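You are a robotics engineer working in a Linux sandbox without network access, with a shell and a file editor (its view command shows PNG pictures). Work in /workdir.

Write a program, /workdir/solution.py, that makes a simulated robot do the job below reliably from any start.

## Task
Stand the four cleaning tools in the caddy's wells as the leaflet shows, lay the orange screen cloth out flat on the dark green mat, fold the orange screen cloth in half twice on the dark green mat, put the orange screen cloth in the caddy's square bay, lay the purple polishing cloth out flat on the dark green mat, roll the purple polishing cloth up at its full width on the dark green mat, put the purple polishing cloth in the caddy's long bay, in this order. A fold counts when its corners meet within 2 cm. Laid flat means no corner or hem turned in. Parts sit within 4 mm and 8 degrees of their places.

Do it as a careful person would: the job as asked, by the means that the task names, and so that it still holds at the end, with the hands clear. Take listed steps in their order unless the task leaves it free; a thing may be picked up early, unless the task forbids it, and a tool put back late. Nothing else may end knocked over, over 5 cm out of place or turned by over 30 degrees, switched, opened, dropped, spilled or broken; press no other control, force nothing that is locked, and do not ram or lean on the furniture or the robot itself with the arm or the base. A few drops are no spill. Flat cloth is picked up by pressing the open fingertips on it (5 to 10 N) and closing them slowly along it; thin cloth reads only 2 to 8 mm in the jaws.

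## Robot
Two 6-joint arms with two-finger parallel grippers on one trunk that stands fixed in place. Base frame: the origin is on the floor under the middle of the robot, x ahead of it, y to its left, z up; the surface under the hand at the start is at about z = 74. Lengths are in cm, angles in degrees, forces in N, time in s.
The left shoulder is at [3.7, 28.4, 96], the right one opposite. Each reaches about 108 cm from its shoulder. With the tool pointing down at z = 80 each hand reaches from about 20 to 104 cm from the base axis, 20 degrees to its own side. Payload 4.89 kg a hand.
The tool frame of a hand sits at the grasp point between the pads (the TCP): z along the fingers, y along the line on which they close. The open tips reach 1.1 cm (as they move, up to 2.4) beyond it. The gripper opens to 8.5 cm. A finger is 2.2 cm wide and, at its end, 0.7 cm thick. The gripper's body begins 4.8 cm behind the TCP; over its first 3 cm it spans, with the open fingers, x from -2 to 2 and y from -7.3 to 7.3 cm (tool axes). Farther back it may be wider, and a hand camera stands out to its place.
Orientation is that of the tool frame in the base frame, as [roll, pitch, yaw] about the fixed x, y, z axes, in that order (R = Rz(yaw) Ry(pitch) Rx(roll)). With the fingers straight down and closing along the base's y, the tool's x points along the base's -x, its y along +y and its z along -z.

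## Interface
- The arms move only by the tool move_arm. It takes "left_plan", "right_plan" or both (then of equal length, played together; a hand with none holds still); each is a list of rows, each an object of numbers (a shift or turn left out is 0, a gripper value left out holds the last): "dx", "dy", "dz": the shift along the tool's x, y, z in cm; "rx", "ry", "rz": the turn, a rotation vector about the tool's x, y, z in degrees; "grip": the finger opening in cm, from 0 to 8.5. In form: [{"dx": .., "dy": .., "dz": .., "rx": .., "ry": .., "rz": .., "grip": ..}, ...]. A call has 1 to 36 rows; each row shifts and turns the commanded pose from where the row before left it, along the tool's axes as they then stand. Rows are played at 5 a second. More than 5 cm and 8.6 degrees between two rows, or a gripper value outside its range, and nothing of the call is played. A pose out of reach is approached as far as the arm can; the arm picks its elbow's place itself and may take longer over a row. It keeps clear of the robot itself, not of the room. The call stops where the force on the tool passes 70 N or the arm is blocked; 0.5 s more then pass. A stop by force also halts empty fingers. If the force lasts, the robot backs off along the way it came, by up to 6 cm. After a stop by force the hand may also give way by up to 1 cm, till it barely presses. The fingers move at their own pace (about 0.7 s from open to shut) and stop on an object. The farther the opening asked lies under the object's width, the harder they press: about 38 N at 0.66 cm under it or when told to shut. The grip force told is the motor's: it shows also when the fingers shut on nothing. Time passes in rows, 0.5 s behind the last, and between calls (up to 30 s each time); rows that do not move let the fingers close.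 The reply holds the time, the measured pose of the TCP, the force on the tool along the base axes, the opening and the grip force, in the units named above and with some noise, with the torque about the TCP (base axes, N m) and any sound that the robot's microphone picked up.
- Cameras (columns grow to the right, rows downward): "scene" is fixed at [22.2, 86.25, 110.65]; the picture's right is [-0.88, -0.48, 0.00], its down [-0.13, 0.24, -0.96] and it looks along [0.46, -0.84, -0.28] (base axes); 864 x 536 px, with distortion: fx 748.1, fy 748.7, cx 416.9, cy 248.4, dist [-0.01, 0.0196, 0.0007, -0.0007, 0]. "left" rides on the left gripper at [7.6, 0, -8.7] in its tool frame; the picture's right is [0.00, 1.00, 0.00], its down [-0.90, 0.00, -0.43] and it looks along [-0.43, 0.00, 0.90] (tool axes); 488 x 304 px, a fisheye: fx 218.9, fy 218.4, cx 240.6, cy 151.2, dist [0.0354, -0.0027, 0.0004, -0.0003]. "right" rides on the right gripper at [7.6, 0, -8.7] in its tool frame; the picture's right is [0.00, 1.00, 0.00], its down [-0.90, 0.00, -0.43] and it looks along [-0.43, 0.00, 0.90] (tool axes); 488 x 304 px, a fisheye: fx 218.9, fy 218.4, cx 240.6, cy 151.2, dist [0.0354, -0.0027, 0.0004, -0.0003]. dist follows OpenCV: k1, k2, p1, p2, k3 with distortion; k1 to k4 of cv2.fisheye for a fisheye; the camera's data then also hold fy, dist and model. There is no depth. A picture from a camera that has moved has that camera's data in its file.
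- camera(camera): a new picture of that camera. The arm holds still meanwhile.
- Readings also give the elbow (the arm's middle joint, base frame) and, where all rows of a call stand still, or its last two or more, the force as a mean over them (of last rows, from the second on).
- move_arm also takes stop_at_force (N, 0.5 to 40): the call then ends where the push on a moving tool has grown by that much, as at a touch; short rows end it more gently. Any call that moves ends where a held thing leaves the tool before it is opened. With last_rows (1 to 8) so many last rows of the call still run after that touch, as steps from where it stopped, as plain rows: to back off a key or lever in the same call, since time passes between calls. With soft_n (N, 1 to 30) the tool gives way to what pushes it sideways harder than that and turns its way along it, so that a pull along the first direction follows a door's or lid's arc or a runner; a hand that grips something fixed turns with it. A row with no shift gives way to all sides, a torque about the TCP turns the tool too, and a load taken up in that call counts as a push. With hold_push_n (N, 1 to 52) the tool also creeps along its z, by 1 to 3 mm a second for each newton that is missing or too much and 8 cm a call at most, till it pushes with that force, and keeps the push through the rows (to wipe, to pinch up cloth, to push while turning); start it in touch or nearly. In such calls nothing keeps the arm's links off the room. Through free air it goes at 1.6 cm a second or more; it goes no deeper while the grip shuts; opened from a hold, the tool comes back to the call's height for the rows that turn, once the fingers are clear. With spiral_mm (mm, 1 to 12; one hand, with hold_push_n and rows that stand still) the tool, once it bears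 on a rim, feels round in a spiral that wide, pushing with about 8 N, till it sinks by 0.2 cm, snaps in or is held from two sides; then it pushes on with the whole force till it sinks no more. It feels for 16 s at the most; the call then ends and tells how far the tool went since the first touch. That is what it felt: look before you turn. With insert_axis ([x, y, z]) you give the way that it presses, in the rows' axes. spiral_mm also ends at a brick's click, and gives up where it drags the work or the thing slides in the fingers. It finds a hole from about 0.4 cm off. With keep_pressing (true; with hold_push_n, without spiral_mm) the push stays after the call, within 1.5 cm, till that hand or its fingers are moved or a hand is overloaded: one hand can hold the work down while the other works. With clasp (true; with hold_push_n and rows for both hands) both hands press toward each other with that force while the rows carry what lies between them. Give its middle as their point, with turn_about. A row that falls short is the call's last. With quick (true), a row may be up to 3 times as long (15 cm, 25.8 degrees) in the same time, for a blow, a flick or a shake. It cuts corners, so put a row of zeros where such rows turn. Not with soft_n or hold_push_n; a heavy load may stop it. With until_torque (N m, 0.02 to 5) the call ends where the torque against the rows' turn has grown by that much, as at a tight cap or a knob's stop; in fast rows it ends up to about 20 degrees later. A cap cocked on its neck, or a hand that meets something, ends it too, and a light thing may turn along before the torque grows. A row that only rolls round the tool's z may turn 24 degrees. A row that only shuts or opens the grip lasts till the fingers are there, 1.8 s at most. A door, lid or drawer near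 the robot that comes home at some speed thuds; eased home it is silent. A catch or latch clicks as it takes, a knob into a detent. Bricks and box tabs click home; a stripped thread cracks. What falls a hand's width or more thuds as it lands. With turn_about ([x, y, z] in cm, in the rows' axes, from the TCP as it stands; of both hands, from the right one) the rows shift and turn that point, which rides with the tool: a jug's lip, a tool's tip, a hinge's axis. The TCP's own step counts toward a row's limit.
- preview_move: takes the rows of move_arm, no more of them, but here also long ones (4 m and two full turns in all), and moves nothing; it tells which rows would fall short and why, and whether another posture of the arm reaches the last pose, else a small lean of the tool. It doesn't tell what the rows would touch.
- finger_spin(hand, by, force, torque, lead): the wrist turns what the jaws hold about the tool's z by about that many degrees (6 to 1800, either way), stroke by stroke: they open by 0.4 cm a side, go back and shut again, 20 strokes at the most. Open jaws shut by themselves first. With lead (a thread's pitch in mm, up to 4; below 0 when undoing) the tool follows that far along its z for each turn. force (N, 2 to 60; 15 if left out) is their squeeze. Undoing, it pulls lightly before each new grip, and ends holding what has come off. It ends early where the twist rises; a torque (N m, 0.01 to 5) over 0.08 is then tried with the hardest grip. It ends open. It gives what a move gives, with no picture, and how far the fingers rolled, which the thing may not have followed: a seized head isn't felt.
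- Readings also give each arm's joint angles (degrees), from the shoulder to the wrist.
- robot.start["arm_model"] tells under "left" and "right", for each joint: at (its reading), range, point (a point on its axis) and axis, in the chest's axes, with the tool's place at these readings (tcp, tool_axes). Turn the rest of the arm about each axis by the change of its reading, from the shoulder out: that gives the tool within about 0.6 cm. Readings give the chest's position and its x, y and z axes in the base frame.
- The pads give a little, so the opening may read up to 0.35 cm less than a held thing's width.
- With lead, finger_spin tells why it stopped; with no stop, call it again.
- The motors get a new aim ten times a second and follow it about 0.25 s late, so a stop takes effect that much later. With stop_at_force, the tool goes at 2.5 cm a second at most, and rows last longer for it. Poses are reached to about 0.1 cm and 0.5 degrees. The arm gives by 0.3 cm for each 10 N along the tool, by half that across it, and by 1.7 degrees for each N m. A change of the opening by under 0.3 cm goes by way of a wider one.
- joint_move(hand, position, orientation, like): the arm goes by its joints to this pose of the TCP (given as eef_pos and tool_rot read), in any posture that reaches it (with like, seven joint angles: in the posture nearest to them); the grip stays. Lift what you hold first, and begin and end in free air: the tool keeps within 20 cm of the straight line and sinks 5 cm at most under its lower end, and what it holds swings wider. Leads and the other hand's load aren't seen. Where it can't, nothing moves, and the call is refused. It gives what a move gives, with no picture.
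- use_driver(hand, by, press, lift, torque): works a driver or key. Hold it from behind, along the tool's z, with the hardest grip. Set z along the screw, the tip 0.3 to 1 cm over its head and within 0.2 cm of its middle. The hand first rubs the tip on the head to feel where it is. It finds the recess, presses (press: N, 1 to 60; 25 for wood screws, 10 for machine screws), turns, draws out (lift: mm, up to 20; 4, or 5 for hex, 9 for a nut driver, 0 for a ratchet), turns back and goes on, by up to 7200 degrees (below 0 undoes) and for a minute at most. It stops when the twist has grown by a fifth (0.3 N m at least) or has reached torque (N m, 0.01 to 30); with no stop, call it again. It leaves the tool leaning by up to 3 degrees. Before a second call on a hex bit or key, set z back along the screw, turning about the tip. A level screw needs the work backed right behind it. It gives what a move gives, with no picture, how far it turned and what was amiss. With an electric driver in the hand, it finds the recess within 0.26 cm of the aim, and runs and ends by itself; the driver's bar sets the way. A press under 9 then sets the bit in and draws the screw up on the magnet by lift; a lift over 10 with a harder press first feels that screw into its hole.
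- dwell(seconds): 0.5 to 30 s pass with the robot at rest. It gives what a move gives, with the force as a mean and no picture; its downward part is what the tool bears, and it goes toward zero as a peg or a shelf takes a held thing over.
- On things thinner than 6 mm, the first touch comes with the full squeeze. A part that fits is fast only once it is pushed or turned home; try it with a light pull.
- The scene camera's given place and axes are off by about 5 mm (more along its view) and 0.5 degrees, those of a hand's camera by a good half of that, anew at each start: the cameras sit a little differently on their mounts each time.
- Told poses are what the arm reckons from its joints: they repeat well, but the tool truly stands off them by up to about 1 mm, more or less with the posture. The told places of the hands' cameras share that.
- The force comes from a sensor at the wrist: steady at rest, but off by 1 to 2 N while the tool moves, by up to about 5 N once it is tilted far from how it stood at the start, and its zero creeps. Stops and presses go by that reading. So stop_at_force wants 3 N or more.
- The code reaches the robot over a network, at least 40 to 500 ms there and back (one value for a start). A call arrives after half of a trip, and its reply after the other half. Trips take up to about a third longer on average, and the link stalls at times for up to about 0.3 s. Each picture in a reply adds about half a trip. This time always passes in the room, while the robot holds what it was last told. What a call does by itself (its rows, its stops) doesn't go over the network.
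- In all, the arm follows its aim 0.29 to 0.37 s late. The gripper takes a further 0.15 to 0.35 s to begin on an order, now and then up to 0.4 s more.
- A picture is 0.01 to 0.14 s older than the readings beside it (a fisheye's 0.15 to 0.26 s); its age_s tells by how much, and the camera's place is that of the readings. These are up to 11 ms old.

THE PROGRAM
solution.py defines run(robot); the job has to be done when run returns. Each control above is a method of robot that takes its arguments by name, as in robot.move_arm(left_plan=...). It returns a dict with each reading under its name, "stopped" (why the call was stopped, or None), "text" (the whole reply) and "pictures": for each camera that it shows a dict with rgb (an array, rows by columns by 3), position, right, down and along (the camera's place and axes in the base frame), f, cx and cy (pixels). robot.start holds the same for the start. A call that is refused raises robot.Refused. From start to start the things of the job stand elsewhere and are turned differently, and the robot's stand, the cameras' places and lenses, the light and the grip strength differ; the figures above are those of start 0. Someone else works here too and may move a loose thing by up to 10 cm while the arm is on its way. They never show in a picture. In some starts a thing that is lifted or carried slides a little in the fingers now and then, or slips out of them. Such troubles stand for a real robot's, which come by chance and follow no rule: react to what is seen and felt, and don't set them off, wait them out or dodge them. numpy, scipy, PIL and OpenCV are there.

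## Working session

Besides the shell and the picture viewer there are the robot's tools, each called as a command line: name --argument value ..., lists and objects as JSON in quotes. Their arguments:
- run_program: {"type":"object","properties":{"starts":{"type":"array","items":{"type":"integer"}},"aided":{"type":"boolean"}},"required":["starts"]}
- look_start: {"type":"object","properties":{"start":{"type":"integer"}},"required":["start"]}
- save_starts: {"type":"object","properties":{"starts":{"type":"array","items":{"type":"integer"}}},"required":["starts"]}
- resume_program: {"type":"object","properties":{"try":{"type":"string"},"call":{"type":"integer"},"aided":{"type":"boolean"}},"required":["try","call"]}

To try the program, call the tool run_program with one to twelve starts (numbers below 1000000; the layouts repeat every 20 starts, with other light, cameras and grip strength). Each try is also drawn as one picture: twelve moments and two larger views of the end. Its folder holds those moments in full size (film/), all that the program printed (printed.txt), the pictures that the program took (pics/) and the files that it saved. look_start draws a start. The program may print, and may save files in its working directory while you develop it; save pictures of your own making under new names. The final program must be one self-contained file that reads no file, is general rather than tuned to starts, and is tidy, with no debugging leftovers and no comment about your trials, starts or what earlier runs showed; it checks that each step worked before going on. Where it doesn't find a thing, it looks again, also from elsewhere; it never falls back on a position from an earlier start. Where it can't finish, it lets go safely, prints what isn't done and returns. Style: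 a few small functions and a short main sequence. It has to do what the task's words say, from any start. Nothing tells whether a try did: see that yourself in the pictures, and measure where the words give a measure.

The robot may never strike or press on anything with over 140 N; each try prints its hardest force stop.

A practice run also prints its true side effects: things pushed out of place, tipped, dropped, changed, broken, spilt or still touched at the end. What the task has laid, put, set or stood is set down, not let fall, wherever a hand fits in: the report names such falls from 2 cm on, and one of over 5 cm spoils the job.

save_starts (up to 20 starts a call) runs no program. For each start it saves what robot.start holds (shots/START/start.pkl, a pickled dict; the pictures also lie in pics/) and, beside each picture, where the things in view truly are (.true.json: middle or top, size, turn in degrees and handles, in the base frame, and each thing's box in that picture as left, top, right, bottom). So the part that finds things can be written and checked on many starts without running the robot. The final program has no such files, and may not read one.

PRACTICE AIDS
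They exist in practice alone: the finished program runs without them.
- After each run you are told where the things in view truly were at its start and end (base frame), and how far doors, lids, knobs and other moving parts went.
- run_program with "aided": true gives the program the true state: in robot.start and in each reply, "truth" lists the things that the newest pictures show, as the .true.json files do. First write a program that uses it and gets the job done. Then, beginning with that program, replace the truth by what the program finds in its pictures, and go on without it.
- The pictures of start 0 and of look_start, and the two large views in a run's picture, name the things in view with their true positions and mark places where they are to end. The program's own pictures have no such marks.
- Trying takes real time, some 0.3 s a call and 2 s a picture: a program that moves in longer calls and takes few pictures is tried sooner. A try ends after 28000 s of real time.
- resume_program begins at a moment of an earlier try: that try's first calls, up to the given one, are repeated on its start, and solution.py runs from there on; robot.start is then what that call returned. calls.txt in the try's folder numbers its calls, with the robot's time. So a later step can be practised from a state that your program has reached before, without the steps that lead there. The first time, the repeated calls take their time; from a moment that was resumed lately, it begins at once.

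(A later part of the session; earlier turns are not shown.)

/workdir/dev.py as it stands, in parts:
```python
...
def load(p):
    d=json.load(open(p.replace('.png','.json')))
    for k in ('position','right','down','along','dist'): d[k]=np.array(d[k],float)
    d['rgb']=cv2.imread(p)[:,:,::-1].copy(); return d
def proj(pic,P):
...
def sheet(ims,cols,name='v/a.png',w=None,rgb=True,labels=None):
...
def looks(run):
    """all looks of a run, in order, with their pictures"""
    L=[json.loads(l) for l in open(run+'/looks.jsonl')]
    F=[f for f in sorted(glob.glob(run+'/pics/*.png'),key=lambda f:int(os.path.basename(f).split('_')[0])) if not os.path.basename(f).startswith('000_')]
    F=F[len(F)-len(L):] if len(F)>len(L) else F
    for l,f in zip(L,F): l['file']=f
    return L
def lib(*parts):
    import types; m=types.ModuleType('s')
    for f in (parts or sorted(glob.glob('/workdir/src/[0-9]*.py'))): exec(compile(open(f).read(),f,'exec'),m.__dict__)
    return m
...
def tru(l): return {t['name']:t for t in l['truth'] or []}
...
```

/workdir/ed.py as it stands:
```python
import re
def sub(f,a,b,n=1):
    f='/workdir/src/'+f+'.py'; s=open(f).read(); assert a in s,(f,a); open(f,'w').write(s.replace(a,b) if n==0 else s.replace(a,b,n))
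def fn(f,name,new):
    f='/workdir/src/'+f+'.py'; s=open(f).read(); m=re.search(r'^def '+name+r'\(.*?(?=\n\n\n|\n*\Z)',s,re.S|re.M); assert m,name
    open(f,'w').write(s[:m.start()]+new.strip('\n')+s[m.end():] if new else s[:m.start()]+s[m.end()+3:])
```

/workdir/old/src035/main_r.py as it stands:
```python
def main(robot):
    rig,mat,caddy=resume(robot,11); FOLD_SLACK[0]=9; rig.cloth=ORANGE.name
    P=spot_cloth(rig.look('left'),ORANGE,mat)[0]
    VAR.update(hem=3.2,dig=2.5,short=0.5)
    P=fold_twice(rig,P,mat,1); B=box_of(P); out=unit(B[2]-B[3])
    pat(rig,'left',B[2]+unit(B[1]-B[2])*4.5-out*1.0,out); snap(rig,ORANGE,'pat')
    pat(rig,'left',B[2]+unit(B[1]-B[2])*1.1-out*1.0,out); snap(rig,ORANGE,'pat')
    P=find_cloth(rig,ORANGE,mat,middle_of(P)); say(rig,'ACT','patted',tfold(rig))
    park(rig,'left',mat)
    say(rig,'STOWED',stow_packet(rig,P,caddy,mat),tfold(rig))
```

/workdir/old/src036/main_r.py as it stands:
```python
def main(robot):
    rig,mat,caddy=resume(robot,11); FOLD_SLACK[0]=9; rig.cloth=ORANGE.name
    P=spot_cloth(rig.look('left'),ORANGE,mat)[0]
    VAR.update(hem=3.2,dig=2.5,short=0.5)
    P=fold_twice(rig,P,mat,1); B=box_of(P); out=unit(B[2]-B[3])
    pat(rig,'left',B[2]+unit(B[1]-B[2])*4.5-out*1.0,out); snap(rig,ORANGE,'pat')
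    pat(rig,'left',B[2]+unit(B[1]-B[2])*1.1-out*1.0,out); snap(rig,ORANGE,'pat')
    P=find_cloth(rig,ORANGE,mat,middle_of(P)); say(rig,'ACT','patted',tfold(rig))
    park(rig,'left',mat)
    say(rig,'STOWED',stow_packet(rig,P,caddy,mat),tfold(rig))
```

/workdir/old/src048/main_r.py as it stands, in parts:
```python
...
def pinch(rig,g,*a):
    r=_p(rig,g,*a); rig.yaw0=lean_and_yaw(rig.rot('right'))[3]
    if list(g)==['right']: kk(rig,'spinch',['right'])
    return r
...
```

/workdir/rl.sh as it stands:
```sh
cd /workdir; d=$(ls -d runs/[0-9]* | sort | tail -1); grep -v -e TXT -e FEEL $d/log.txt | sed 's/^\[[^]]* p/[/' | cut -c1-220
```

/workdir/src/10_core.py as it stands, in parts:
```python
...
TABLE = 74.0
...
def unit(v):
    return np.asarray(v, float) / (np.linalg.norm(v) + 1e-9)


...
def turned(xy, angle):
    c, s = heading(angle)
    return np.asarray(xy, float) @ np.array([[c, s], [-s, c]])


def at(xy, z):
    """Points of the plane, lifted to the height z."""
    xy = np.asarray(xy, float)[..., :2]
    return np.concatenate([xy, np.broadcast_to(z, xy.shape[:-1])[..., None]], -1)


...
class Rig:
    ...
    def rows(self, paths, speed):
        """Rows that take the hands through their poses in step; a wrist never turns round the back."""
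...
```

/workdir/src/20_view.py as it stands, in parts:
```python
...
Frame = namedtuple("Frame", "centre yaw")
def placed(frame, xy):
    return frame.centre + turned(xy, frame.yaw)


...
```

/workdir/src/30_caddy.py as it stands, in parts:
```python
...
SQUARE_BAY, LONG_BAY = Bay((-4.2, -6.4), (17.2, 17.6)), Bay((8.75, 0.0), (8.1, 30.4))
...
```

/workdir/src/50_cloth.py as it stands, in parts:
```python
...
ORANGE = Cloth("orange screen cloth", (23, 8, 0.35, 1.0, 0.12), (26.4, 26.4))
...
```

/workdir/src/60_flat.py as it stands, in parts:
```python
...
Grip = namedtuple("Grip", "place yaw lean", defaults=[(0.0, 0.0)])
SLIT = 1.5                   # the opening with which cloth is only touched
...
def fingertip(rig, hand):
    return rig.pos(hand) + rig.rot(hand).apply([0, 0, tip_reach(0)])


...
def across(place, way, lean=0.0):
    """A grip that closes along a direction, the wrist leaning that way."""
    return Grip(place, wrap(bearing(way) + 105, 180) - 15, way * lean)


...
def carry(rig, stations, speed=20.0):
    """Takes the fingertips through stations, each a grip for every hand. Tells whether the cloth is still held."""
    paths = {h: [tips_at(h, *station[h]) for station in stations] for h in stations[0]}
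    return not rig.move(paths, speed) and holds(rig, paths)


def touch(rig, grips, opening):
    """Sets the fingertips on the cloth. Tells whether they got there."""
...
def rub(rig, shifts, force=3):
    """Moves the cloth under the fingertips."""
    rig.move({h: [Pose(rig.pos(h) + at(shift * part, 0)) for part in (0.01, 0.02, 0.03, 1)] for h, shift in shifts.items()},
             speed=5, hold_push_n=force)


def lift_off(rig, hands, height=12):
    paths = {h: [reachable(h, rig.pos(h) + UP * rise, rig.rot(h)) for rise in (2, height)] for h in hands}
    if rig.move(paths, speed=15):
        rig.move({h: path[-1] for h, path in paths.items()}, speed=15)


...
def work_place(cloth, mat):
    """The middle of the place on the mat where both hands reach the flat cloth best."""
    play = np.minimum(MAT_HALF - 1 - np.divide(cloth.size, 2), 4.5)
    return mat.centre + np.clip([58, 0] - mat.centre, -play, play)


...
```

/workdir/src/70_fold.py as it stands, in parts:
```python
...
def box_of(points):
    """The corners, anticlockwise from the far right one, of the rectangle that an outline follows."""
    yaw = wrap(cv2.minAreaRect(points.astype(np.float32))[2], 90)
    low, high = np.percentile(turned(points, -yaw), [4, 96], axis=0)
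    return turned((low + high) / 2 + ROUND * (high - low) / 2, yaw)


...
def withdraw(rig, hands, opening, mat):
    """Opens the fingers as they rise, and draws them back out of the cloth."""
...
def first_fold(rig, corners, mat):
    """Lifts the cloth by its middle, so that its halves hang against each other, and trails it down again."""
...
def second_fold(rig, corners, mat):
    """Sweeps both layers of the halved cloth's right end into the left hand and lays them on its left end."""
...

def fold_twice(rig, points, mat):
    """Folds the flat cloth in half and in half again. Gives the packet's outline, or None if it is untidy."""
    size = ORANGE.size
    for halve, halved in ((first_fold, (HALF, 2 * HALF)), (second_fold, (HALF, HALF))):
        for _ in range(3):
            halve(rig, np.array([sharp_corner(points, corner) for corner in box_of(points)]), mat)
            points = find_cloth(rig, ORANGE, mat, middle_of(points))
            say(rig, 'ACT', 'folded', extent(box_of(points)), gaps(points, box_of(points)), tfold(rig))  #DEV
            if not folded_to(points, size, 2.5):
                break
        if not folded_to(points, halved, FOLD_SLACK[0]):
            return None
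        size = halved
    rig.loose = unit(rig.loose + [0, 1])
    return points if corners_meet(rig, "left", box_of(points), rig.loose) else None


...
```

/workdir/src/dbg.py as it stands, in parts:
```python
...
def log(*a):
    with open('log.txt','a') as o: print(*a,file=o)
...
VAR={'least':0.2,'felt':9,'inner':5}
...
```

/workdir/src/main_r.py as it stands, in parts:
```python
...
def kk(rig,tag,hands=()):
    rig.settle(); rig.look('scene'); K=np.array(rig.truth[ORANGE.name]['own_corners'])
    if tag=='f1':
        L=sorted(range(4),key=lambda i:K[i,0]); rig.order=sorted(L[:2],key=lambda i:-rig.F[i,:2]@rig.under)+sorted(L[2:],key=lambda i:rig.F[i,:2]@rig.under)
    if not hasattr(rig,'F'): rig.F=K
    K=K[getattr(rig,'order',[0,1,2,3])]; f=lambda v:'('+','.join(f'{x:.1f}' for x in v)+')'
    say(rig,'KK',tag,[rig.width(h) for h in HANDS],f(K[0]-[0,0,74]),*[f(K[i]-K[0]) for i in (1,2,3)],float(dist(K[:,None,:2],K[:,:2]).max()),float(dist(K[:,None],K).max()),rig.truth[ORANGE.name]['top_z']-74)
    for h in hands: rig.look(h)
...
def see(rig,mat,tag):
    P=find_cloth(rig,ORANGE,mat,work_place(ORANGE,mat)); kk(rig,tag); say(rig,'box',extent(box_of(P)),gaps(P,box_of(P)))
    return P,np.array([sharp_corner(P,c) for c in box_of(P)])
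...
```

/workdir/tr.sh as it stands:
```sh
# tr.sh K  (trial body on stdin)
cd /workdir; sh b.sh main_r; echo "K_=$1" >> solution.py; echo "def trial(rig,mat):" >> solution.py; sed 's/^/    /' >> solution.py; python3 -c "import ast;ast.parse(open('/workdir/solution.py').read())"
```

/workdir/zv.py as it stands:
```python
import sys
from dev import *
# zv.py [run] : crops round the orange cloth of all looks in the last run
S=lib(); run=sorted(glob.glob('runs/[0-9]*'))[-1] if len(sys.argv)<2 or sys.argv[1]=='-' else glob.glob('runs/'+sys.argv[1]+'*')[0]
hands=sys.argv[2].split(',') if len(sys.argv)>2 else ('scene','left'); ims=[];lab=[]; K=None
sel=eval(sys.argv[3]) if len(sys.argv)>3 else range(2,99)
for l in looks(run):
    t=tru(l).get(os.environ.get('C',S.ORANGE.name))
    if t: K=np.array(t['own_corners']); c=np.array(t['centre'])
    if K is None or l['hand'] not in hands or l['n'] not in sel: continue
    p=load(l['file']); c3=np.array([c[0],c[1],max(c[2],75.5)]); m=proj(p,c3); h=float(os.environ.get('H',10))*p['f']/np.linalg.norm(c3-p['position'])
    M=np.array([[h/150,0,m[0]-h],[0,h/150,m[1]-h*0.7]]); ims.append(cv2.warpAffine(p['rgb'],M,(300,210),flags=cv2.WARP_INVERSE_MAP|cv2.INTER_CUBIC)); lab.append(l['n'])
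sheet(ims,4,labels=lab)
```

View /workdir/v/a.png

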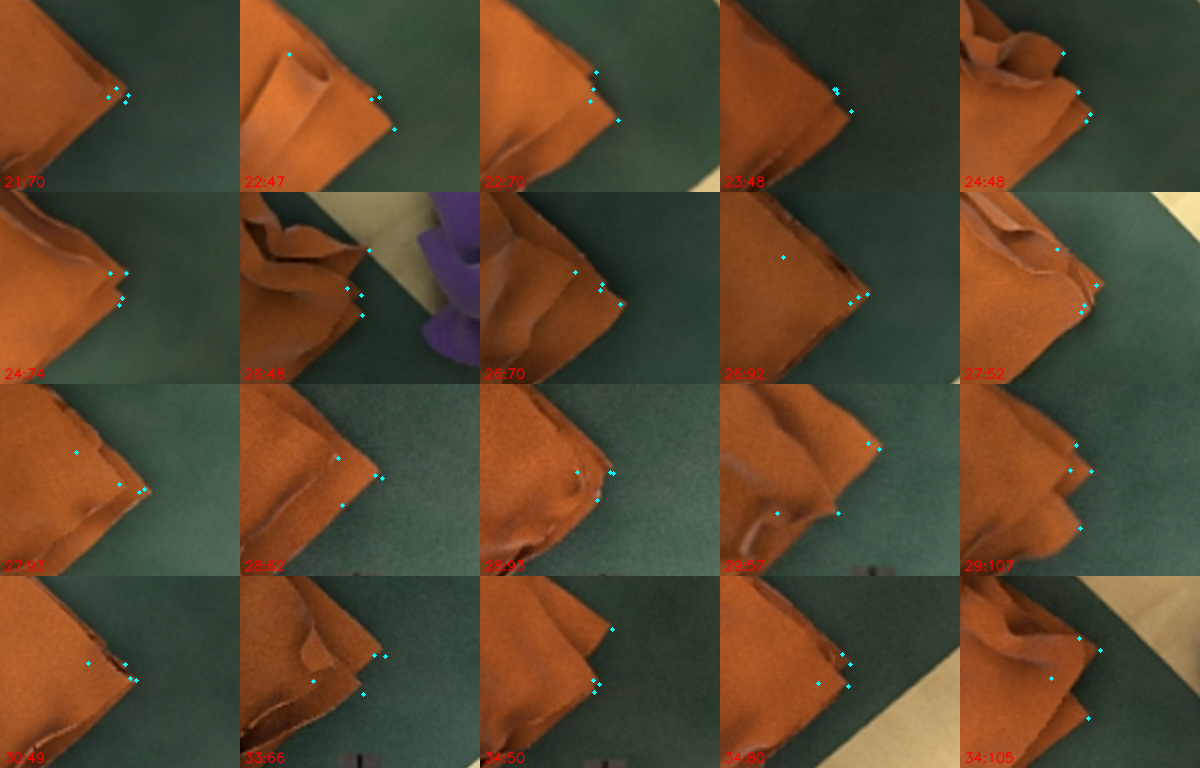

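```bash
cd /workdir && cat > ro.py <<'E'
import sys,re
from dev import *
S=lib(); ims=[];lab=[]
for run in sorted(glob.glob('runs/048_*')):
  L={l['n']:l for l in looks(run)}; rows={}
  for line in open(run+'/log.txt'):
    m=re.match(r'\[(\d+)s/\d+ p(\d+)\] (.*)',line)
    if not m: continue
    n=int(m[2])-1; r=m[3]
    if r.startswith('AHEAD'): ahead=float(r[6:])
    if r.startswith('pinched'): pin=r[8:]
    if n not in L or L[n]['cloth']!=S.ORANGE.name: continue
    t=tru(L[n]).get(S.ORANGE.name)
    if not t: continue
    K=np.array(t['own_corners'])
    if r.startswith('ACT folded'): fw=np.sign(t['centre'][0]-K[:,0].mean())
    if r.startswith('SNAP over'): rows['o']=(K.mean(0)-L[n]['pos'] if L[n]['pos'] else K.mean(0),np.array(t['centre']),n)
    if r.startswith('SNAP landed') and 'o' in rows:
        cad=S.Frame(*pickle.load(open(run+'/state.pkl','rb'))[2]); mid=S.placed(cad,S.SQUARE_BAY.middle)
        f=lambda p:np.round(np.r_[S.turned(p[:2]-mid,-ahead)*[1,fw],p[2]-74.4],1)
        print(run[-2:],n,int(fw),'over K',f(rows['o'][0]),'c',f(rows['o'][1]),'landed K',f(K.mean(0)),pin)
        for k in (rows['o'][2],n):
            p=load(L[k]['file']); c3=np.array(tru(L[k])[S.ORANGE.name]['centre']); mm=proj(p,c3); h=13*p['f']/np.linalg.norm(c3-p['position'])
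            M=np.array([[h/100,0,mm[0]-h],[0,h/100,mm[1]-h]]); ims.append(cv2.warpAffine(p['rgb'],M,(200,200),flags=cv2.WARP_INVERSE_MAP|cv2.INTER_CUBIC)); lab.append(run[-2:]+':'+str(k))
sheet(ims[:24],6,labels=lab[:24])
E
python3 ro.py
```

```text
21 73 1 over K [-16.   -1.7  13.5] c [-17.1  -0.6  21.8] landed K [-8.2 -1.8  2.3] [0.31] [0.24]
22 50 1 over K [-15.8  -5.1  13.1] c [-17.1  -2.4  21.1] landed K [-8.3 -3.8  3. ] [0.35] [0.41]
22 73 1 over K [-17.6  -1.8  14.6] c [-17.3  -1.   23.1] landed K [-8.3 -1.1  0.7] [0.35] [0.42]
23 51 1 over K [-16.9  -0.4  13.8] c [-17.5  -0.1  22.6] landed K [-9.1  0.5  0.5] [0.36] [0.31]
24 51 -1 over K [-15.   -2.5  14.2] c [-17.4  -1.7  22.3] landed K [-8.5 -3.4  1.7] [0.41] [0.31]
24 77 -1 over K [-16.4  -3.2  13.3] c [-17.   -1.7  21.7] landed K [-8.7 -3.5  2.6] [0.41] [0.33]
26 51 -1 over K [-15.9   0.2  13.8] c [-17.2   0.   22. ] landed K [-9.1 -0.1  1. ] [0.36] [0.3]
26 73 1 over K [-17.1  -4.9  14. ] c [-17.5  -2.1  22. ] landed K [-7.2 -5.5  3.3] [0.39] [0.3]
26 95 1 over K [-14.8   0.3  12.3] c [-17.3   0.6  20.5] landed K [-9.9  1.7  1.6] [0.28] [0.3]
27 55 -1 over K [-16.4  -2.6  14.1] c [-17.   -1.6  21.8] landed K [-7.6 -2.   2.4] [0.32] [0.3]
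27 96 1 over K [-16.2  -3.2  13.7] c [-17.3  -1.5  21.7] landed K [-8.4 -2.7  2.3] [0.38] [0.29]
28 65 1 over K [-16.1  -4.1  13.6] c [-17.1  -1.5  21.7] landed K [-8.2 -4.3  2.3] [0.34] [0.3]
28 96 1 over K [-18.2  -3.9  13.8] c [-17.6  -1.9  21.2] landed K [-7.2 -3.9  2.9] [0.42] [0.3]
29 60 1 over K [-16.1   1.3  15.2] c [-17.6   0.3  22.4] landed K [-7.3  2.5  0.8] [0.39] [0.29]
29 110 1 over K [-17.2  -3.2  14. ] c [-17.5  -1.6  22.2] landed K [-7.6 -2.4  2.6] [0.36] [0.28]
30 52 1 over K [-16.6  -0.4  12.2] c [-16.8  -0.4  20.8] landed K [-9.6 -2.4  2. ] [0.52] [0.29]
33 69 1 over K [-15.8  -0.   13.7] c [-17.   -0.3  21.5] landed K [-8.2 -0.3  1.4] [0.34] [0.28]
34 53 1 over K [-16.4   1.7  13.2] c [-16.9   0.7  21.7] landed K [-9.4  0.6  1.2] [0.28] [0.24]
34 83 1 over K [-15.7  -4.   14.2] c [-16.9  -1.9  22. ] landed K [-7.3 -3.9  2.6] [0.52] [0.2]
34 108 -1 over K [-16.4  -1.2  14.5] c [-17.3  -0.6  22.5] landed K [-8.2 -0.9  0.7] [0.52] [0.23]
37 54 1 over K [-16.2  -2.   14.2] c [-17.2  -0.8  22.1] landed K [-8.2 -0.5  1.2] [0.33] [0.37]
```

View /workdir/v/a.png

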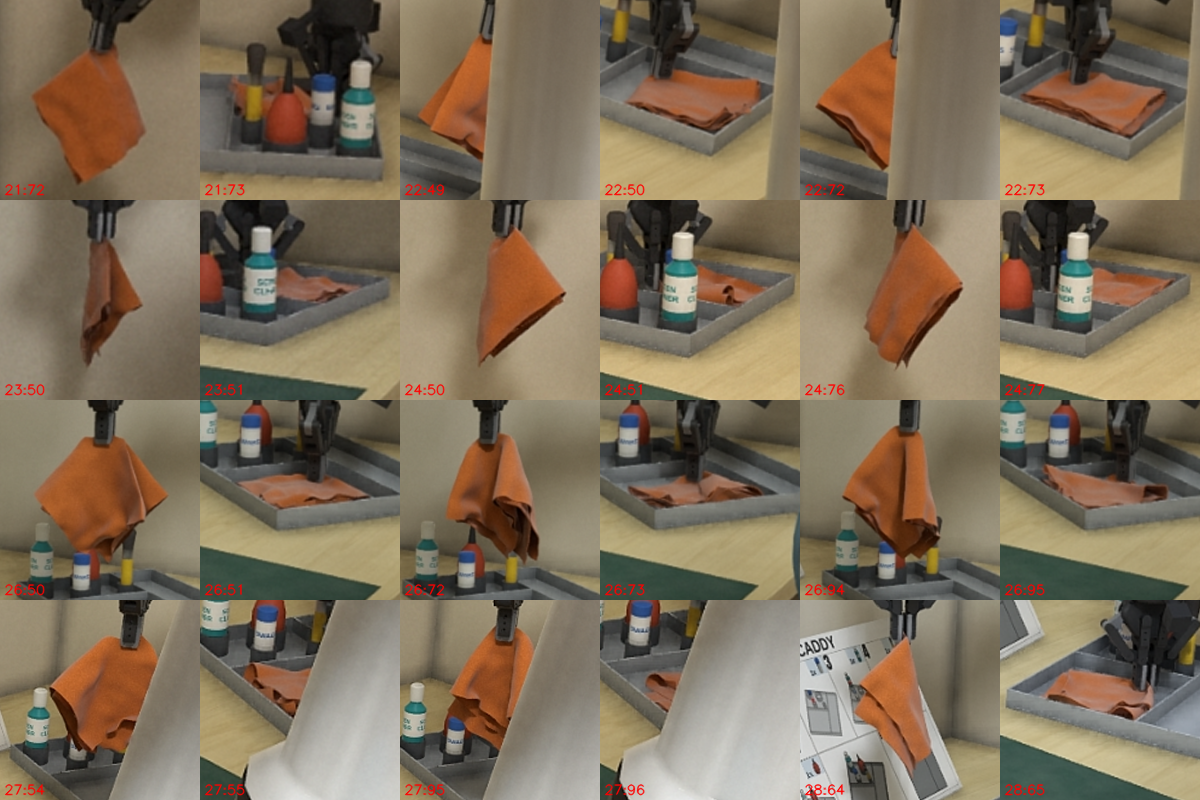

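```bash
cd /workdir && python3 - <<'E'
from ed import *
sub('70_fold','def fold_twice(','''def closed_corner(points, loose):
    """The grip that sweeps up the packet's corner opposite the loose one, and the way out there."""
    box = box_of(points)
    corner = box[np.argmin(box @ loose)]
    out = unit(corner - box.mean(0))
    return across(corner - out * 1.8, out, 3), out


def turn_packet(rig, points, mat):
    """Hangs the packet by its closed corner, which lets its layers fall in line, and lays it down turned over."""
    grip, out = closed_corner(points, rig.loose)
    if pinch(rig, {"left": grip}, 5.2, out):
        start, spot, rig.loose = fingertip(rig, "left")[:2], work_place(ORANGE, mat), out * VAR['flip']
        way = [(start, 2), (start - out * 5, 18)] + [(spot + rig.loose * back, height) for back, height in
                                                     ((15, 18), (15, 15), (7, 12.5), (1, 9), (-2, 5), (-4.5, 2), (-5.2, 0.8))]
        carry(rig, [{"left": Grip(at(place, TABLE + height), grip.yaw)} for place, height in way], speed=10)
    withdraw(rig, ["left"], 3, mat)


def fold_twice(''')
E
sed -i "s/^VAR=.*/VAR={'least':0.2,'felt':9,'inner':5,'flip':1}/" src/dbg.py
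python3 - <<'E'
s=open('/workdir/src/main_r.py').read()
s=s.replace("key=lambda i:K[i,0]);","key=lambda i:K[i,0] if np.ptp(K[:,0])>15 else -K[i,1]); rig.under=getattr(rig,'under',rig.loose);")
s+='''def nudge(rig,P,shift,depth=4):
    box=box_of(P); c=box[np.argmax(box@rig.loose)]; inward=unit(box.mean(0)-c)
    if touch(rig,{'left':across(c+inward*depth,inward)},SLIT): rub(rig,{'left':np.array(shift)})
    lift_off(rig,['left'])
'''
open('/workdir/src/main_r.py','w').write(s)
E
sh tr.sh 18 <<'E'
first_fold(rig,see(rig,mat,'flat')[1],mat)
second_fold(rig,see(rig,mat,'f1')[1],mat); rig.loose=unit(rig.loose+[0,1])
nudge(rig,see(rig,mat,'f2')[0],(0,1.5))
turn_packet(rig,see(rig,mat,'rub')[0],mat)
turn_packet(rig,see(rig,mat,'t1')[0],mat)
turn_packet(rig,see(rig,mat,'t2')[0],mat)
see(rig,mat,'t3')
E
```

```text
(no output)
```

resume_program --try "036_start18" --call 197 --aided true

```text
start 18: the program ran to its end; ended at 532 s after 64 calls; force stops 0; side effects: none; picture: runs/053_start18/film.png
truly, at the start (base frame, cm): cleaning caddy middle [72.4, -34.1, 75.7], turned -95.0 degrees; swab tube middle [77.5, -6.0, 78.2], turned -124.0 degrees; screen cleaner bottle middle [65.3, -13.0, 80.2], turned 72.0 degrees; keyboard brush middle [70.7, -16.0, 80.0], turned -90.0 degrees; air blower middle [92.1, -14.9, 80.3], turned 2.0 degrees; orange screen cloth middle [67.4, 43.4, 76.1], its own corners [[70.4, 44.3, 74.1], [72.1, 36.3, 74.1], [69.4, 31.6, 76.4], [56.5, 50.1, 74.2]], 33% lying open; dark green mat top [74.8, 7.0, 74.0], turned -90.0 degrees; caddy's square bay top [66.4, -29.3, 74.4], turned -95.0 degrees; purple polishing cloth middle [90.8, 45.7, 75.9], its own corners [[86.8, 42.5, 74.1], [91.2, 36.1, 76.7], [98.4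, 41.6, 74.1], [89.6, 49.5, 80.1]], 30% lying open; caddy's long bay top [71.6, -42.8, 74.4], turned -95.0 degrees
truly, at the end (base frame, cm): cleaning caddy middle [72.3, -33.9, 75.7], turned -94.0 degrees; swab tube middle [78.1, -28.0, 78.6], turned -121.0 degrees; screen cleaner bottle middle [85.4, -25.0, 80.6], turned 76.0 degrees; keyboard brush middle [77.5, -36.3, 80.4], turned -90.0 degrees; air blower middle [84.2, -32.7, 80.7], turned 12.0 degrees; orange screen cloth middle [69.8, 1.5, 74.7], its own corners [[66.8, -6.9, 74.6], [66.9, -7.2, 74.8], [66.0, -5.1, 74.1], [65.2, -3.7, 74.1]], 27% lying open; dark green mat top [74.8, 7.0, 74.0], turned -90.0 degrees; caddy's square bay top [66.2, -29.2, 74.4], turned -94.0 degrees; purple polishing cloth middle [90.8, 45.7, 75.9], its own corners [[86.8, 42.5, 74.1], [91.2, 36.1, 76.7], [98.4, 41.6, 74.1], [89.6, 49.5, 80.1]], 30% lying open; caddy's long bay top [71.6, -42.6, 74.4], turned -94.0 degrees
```

```bash
cd /workdir && sh rl.sh; H=13 python3 zv.py - scene,left,right "range(2,20)"
```

```text
[2] KK flat [8.51, 8.51] (90.0,16.3,0.1) (-26.5,-1.1,0.0) (-26.0,-26.9,0.2) (-0.2,-26.2,0.0) 37.41 37.41 0.8
[2] box [26.49, 26.51] [0.8, 0.21, 0.95, 0.39]
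[2] pinched [0.2, 0.2] [0.12, 0.13]
[4] KK f1 [8.51, 8.47] (83.2,16.4,0.1) (-0.1,-0.6,0.0) (0.5,-26.8,0.1) (-0.9,-25.7,0.2) 26.8 26.8 2.1
[4] box [13.37, 26.94] [0.6, 0.53, 0.27, 1.32]
[4] pinched [0.35] [0.14]
[6] KK f2 [8.51, 8.47] (83.2,16.3,0.2) (-0.1,-0.5,-0.1) (-1.4,-0.3,2.0) (-1.6,-0.5,1.3) 1.68 2.48 2.8
[6] box [14.0, 13.58] [0.59, 0.7, 0.6, 0.43]
[8] KK rub [8.51, 8.47] (83.1,17.2,0.2) (0.0,-0.6,-0.1) (-1.1,0.3,1.2) (-1.4,-0.4,0.9) 1.46 1.93 2.7
[8] box [13.88, 13.75] [0.42, 0.65, 0.73, 0.37]
[8] pinched [0.44] [0.27]
[10] KK t1 [8.51, 8.47] (65.7,-7.0,0.5) (1.0,-0.1,0.0) (0.2,2.0,-0.4) (0.0,3.2,-0.4) 3.45 3.47 1.9
[10] box [14.07, 14.29] [0.91, 1.15, 1.09, 0.55]
[10] pinched [0.35] [0.25]
[12] KK t2 [8.51, 8.47] (75.3,10.7,0.2) (0.7,-0.7,-0.1) (-0.5,-0.1,1.5) (-2.1,-0.2,1.6) 2.84 3.31 2.8
[12] box [13.74, 14.53] [0.49, 1.28, 1.2, 1.59]
[12] pinched [0.4] [0.26]
[14] KK t3 [8.51, 8.47] (66.8,-6.9,0.6) (0.1,-0.3,0.2) (-0.8,1.8,-0.5) (-1.6,3.2,-0.5) 3.89 3.95 2.0
[14] box [14.23, 14.46] [0.99, 1.07, 1.31, 1.28]
```

View /workdir/v/a.png

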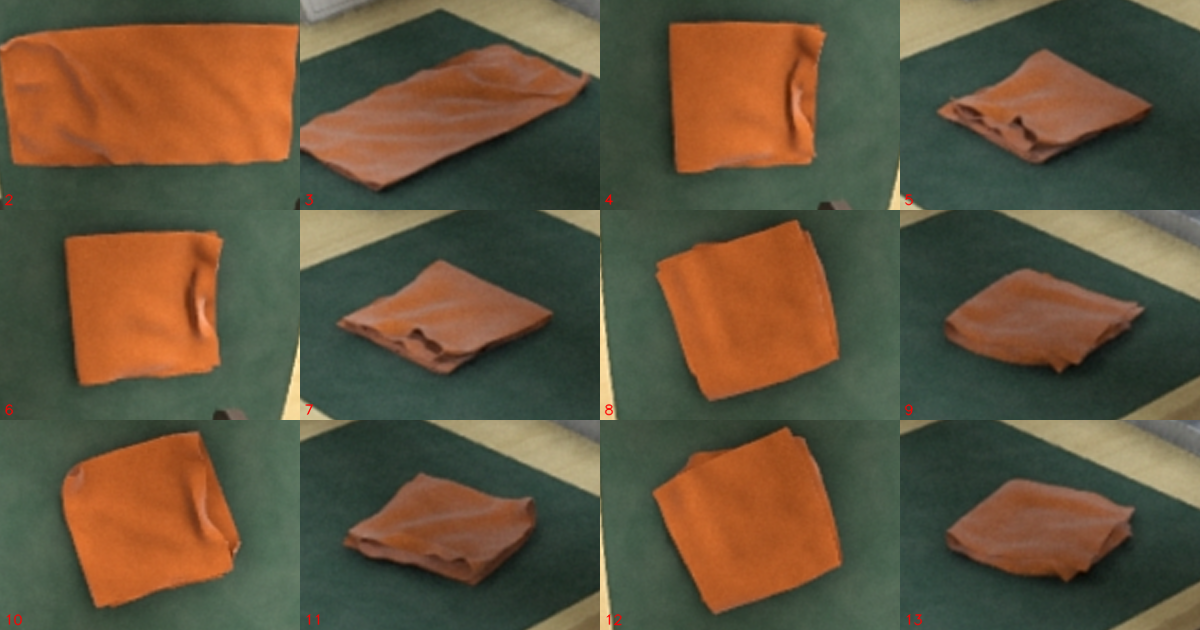

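```bash
cd /workdir && cat >> src/main_r.py <<'E'
def by_loose(rig,P,mat,depth=4.5,flip=1,tilt=0):
    box=box_of(P); c=box[np.argmax(box@rig.loose)]; out=unit(c-box.mean(0)); c=P[np.argmax(P@out)]
    g=across(c+out*(0.8-depth)/2,out,2.4)
    pinch(rig,{'left':g},depth+0.8,out); kk(rig,'pinch',['left'])
    start,spot,rig.loose=fingertip(rig,'left')[:2],work_place(ORANGE,mat),out*flip
    carry(rig,[{'left':Grip(at(p,TABLE+z),g.yaw)} for p,z in ((start,2),(start-out*5,18))],speed=10); kk(rig,'up')
    carry(rig,[{'left':Grip(at(spot-rig.loose*b,TABLE+z),g.yaw,rig.loose*tilt*s)} for b,z,s in ((15,18,0),(15,15,0),(7,12.5,.3),(1,9,.6),(-2,5,1),(-4.5,2,1),(-5.2,0.8,1))],speed=10); kk(rig,'down',['left'])
    withdraw(rig,['left'],3,mat)
E
sh tr.sh 18 <<'E'
first_fold(rig,see(rig,mat,'flat')[1],mat)
second_fold(rig,see(rig,mat,'f1')[1],mat); rig.loose=unit(rig.loose+[0,1])
by_loose(rig,see(rig,mat,'f2')[0],mat)
by_loose(rig,see(rig,mat,'t1')[0],mat,flip=-1)
see(rig,mat,'t2')
E
```

```text
(no output)
```

resume_program --try "036_start18" --call 197 --aided true

```text
start 18: the program ran to its end; ended at 506 s after 63 calls; force stops 0; side effects: none; picture: runs/054_start18/film.png
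truly, at the start (base frame, cm): cleaning caddy middle [72.4, -34.1, 75.7], turned -95.0 degrees; swab tube middle [77.5, -6.0, 78.2], turned -124.0 degrees; screen cleaner bottle middle [65.3, -13.0, 80.2], turned 72.0 degrees; keyboard brush middle [70.7, -16.0, 80.0], turned -90.0 degrees; air blower middle [92.1, -14.9, 80.3], turned 2.0 degrees; orange screen cloth middle [67.4, 43.4, 76.1], its own corners [[70.4, 44.3, 74.1], [72.1, 36.3, 74.1], [69.4, 31.6, 76.4], [56.5, 50.1, 74.2]], 33% lying open; dark green mat top [74.8, 7.0, 74.0], turned -90.0 degrees; caddy's square bay top [66.4, -29.3, 74.4], turned -95.0 degrees; purple polishing cloth middle [90.8, 45.7, 75.9], its own corners [[86.8, 42.5, 74.1], [91.2, 36.1, 76.7], [98.4, 41.6, 74.1], [89.6, 49.5, 80.1]], 30% lying open; caddy's long bay top [71.6, -42.8, 74.4], turned -95.0 degrees
truly, at the end (base frame, cm): cleaning caddy middle [72.3, -33.9, 75.7], turned -94.0 degrees; swab tube middle [78.1, -28.0, 78.6], turned -121.0 degrees; screen cleaner bottle middle [85.4, -25.0, 80.6], turned 76.0 degrees; keyboard brush middle [77.5, -36.3, 80.4], turned -90.0 degrees; air blower middle [84.2, -32.7, 80.7], turned 12.0 degrees; orange screen cloth middle [70.4, 1.3, 75.3], its own corners [[64.2, -3.4, 76.4], [66.2, -1.1, 75.5], [63.6, -5.3, 74.1], [63.8, -3.3, 75.5]], 23% lying open; dark green mat top [74.8, 7.0, 74.0], turned -90.0 degrees; caddy's square bay top [66.2, -29.2, 74.4], turned -94.0 degrees; purple polishing cloth middle [90.8, 45.7, 75.9], its own corners [[86.8, 42.5, 74.1], [91.2, 36.1, 76.7], [98.4, 41.6, 74.1], [89.6, 49.5, 80.1]], 30% lying open; caddy's long bay top [71.6, -42.6, 74.4], turned -94.0 degrees
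```

```bash
cd /workdir && sh rl.sh; H=13 python3 zv.py - scene,left,right "range(4,20)"
```

```text
[2] KK flat [8.51, 8.51] (90.0,16.3,0.1) (-26.5,-1.1,0.0) (-26.0,-26.9,0.2) (-0.2,-26.2,0.0) 37.41 37.41 0.8
[2] box [26.52, 26.46] [0.81, 0.21, 0.9, 0.39]
[2] pinched [0.2, 0.15] [0.11, 0.11]
[4] KK f1 [8.51, 8.51] (83.2,16.0,0.1) (-0.7,0.1,0.0) (0.5,-26.2,0.0) (-0.7,-25.0,0.2) 26.33 26.33 2.2
[4] box [13.45, 26.62] [0.48, 0.5, 0.29, 1.13]
[4] pinched [0.4] [0.12]
[6] KK f2 [8.51, 8.51] (83.2,16.1,0.2) (-0.6,0.0,-0.1) (-1.6,-0.7,1.7) (-1.6,-0.4,1.3) 1.75 2.44 2.9
[6] box [13.74, 13.63] [0.58, 0.51, 0.36, 0.31]
[6] pinched [0.4] [0.3]
[7] KK pinch [0.4, 8.51] (80.1,12.9,0.6) (-0.3,0.5,-0.5) (-0.3,0.2,1.8) (-0.4,0.4,1.8) 0.58 2.32 2.9
[9] KK up [0.4, 8.51] (76.5,9.3,18.1) (-0.4,0.4,-0.6) (-0.4,0.1,1.7) (-0.4,0.3,1.7) 0.57 2.32 19.8
[10] KK down [0.4, 8.51] (74.1,6.4,1.2) (-0.4,0.4,-0.6) (-0.4,0.1,1.7) (-0.5,0.3,1.7) 0.58 2.32 2.9
[13] KK t1 [8.51, 8.51] (76.0,8.8,1.1) (-1.5,-1.1,-1.0) (-0.8,-0.7,1.3) (-0.6,-0.2,0.7) 1.86 2.44 2.6
[13] box [13.59, 13.55] [0.58, 0.4, 0.44, 0.33]
[13] pinched [0.4] [0.3]
[14] KK pinch [0.4, 8.51] (73.3,5.6,1.0) (-0.3,0.2,-0.9) (-0.3,0.0,1.9) (-0.3,0.3,1.0) 0.42 2.81 2.9
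[16] KK up [0.4, 8.51] (69.9,1.7,18.3) (-0.3,0.3,-0.8) (-0.3,0.0,1.9) (-0.4,0.3,1.1) 0.5 2.72 20.2
[17] KK down [0.4, 8.51] (66.9,-1.2,1.5) (-0.3,0.2,-0.8) (-0.3,-0.1,2.0) (-0.3,0.3,1.1) 0.42 2.82 4.9
[20] KK t2 [8.51, 8.51] (64.2,-3.4,2.4) (2.0,2.3,-0.9) (-0.6,-1.9,-2.3) (-0.4,0.1,-0.9) 4.94 5.13 4.6
[20] box [13.54, 14.51] [2.9, 2.66, 0.7, 0.73]
```

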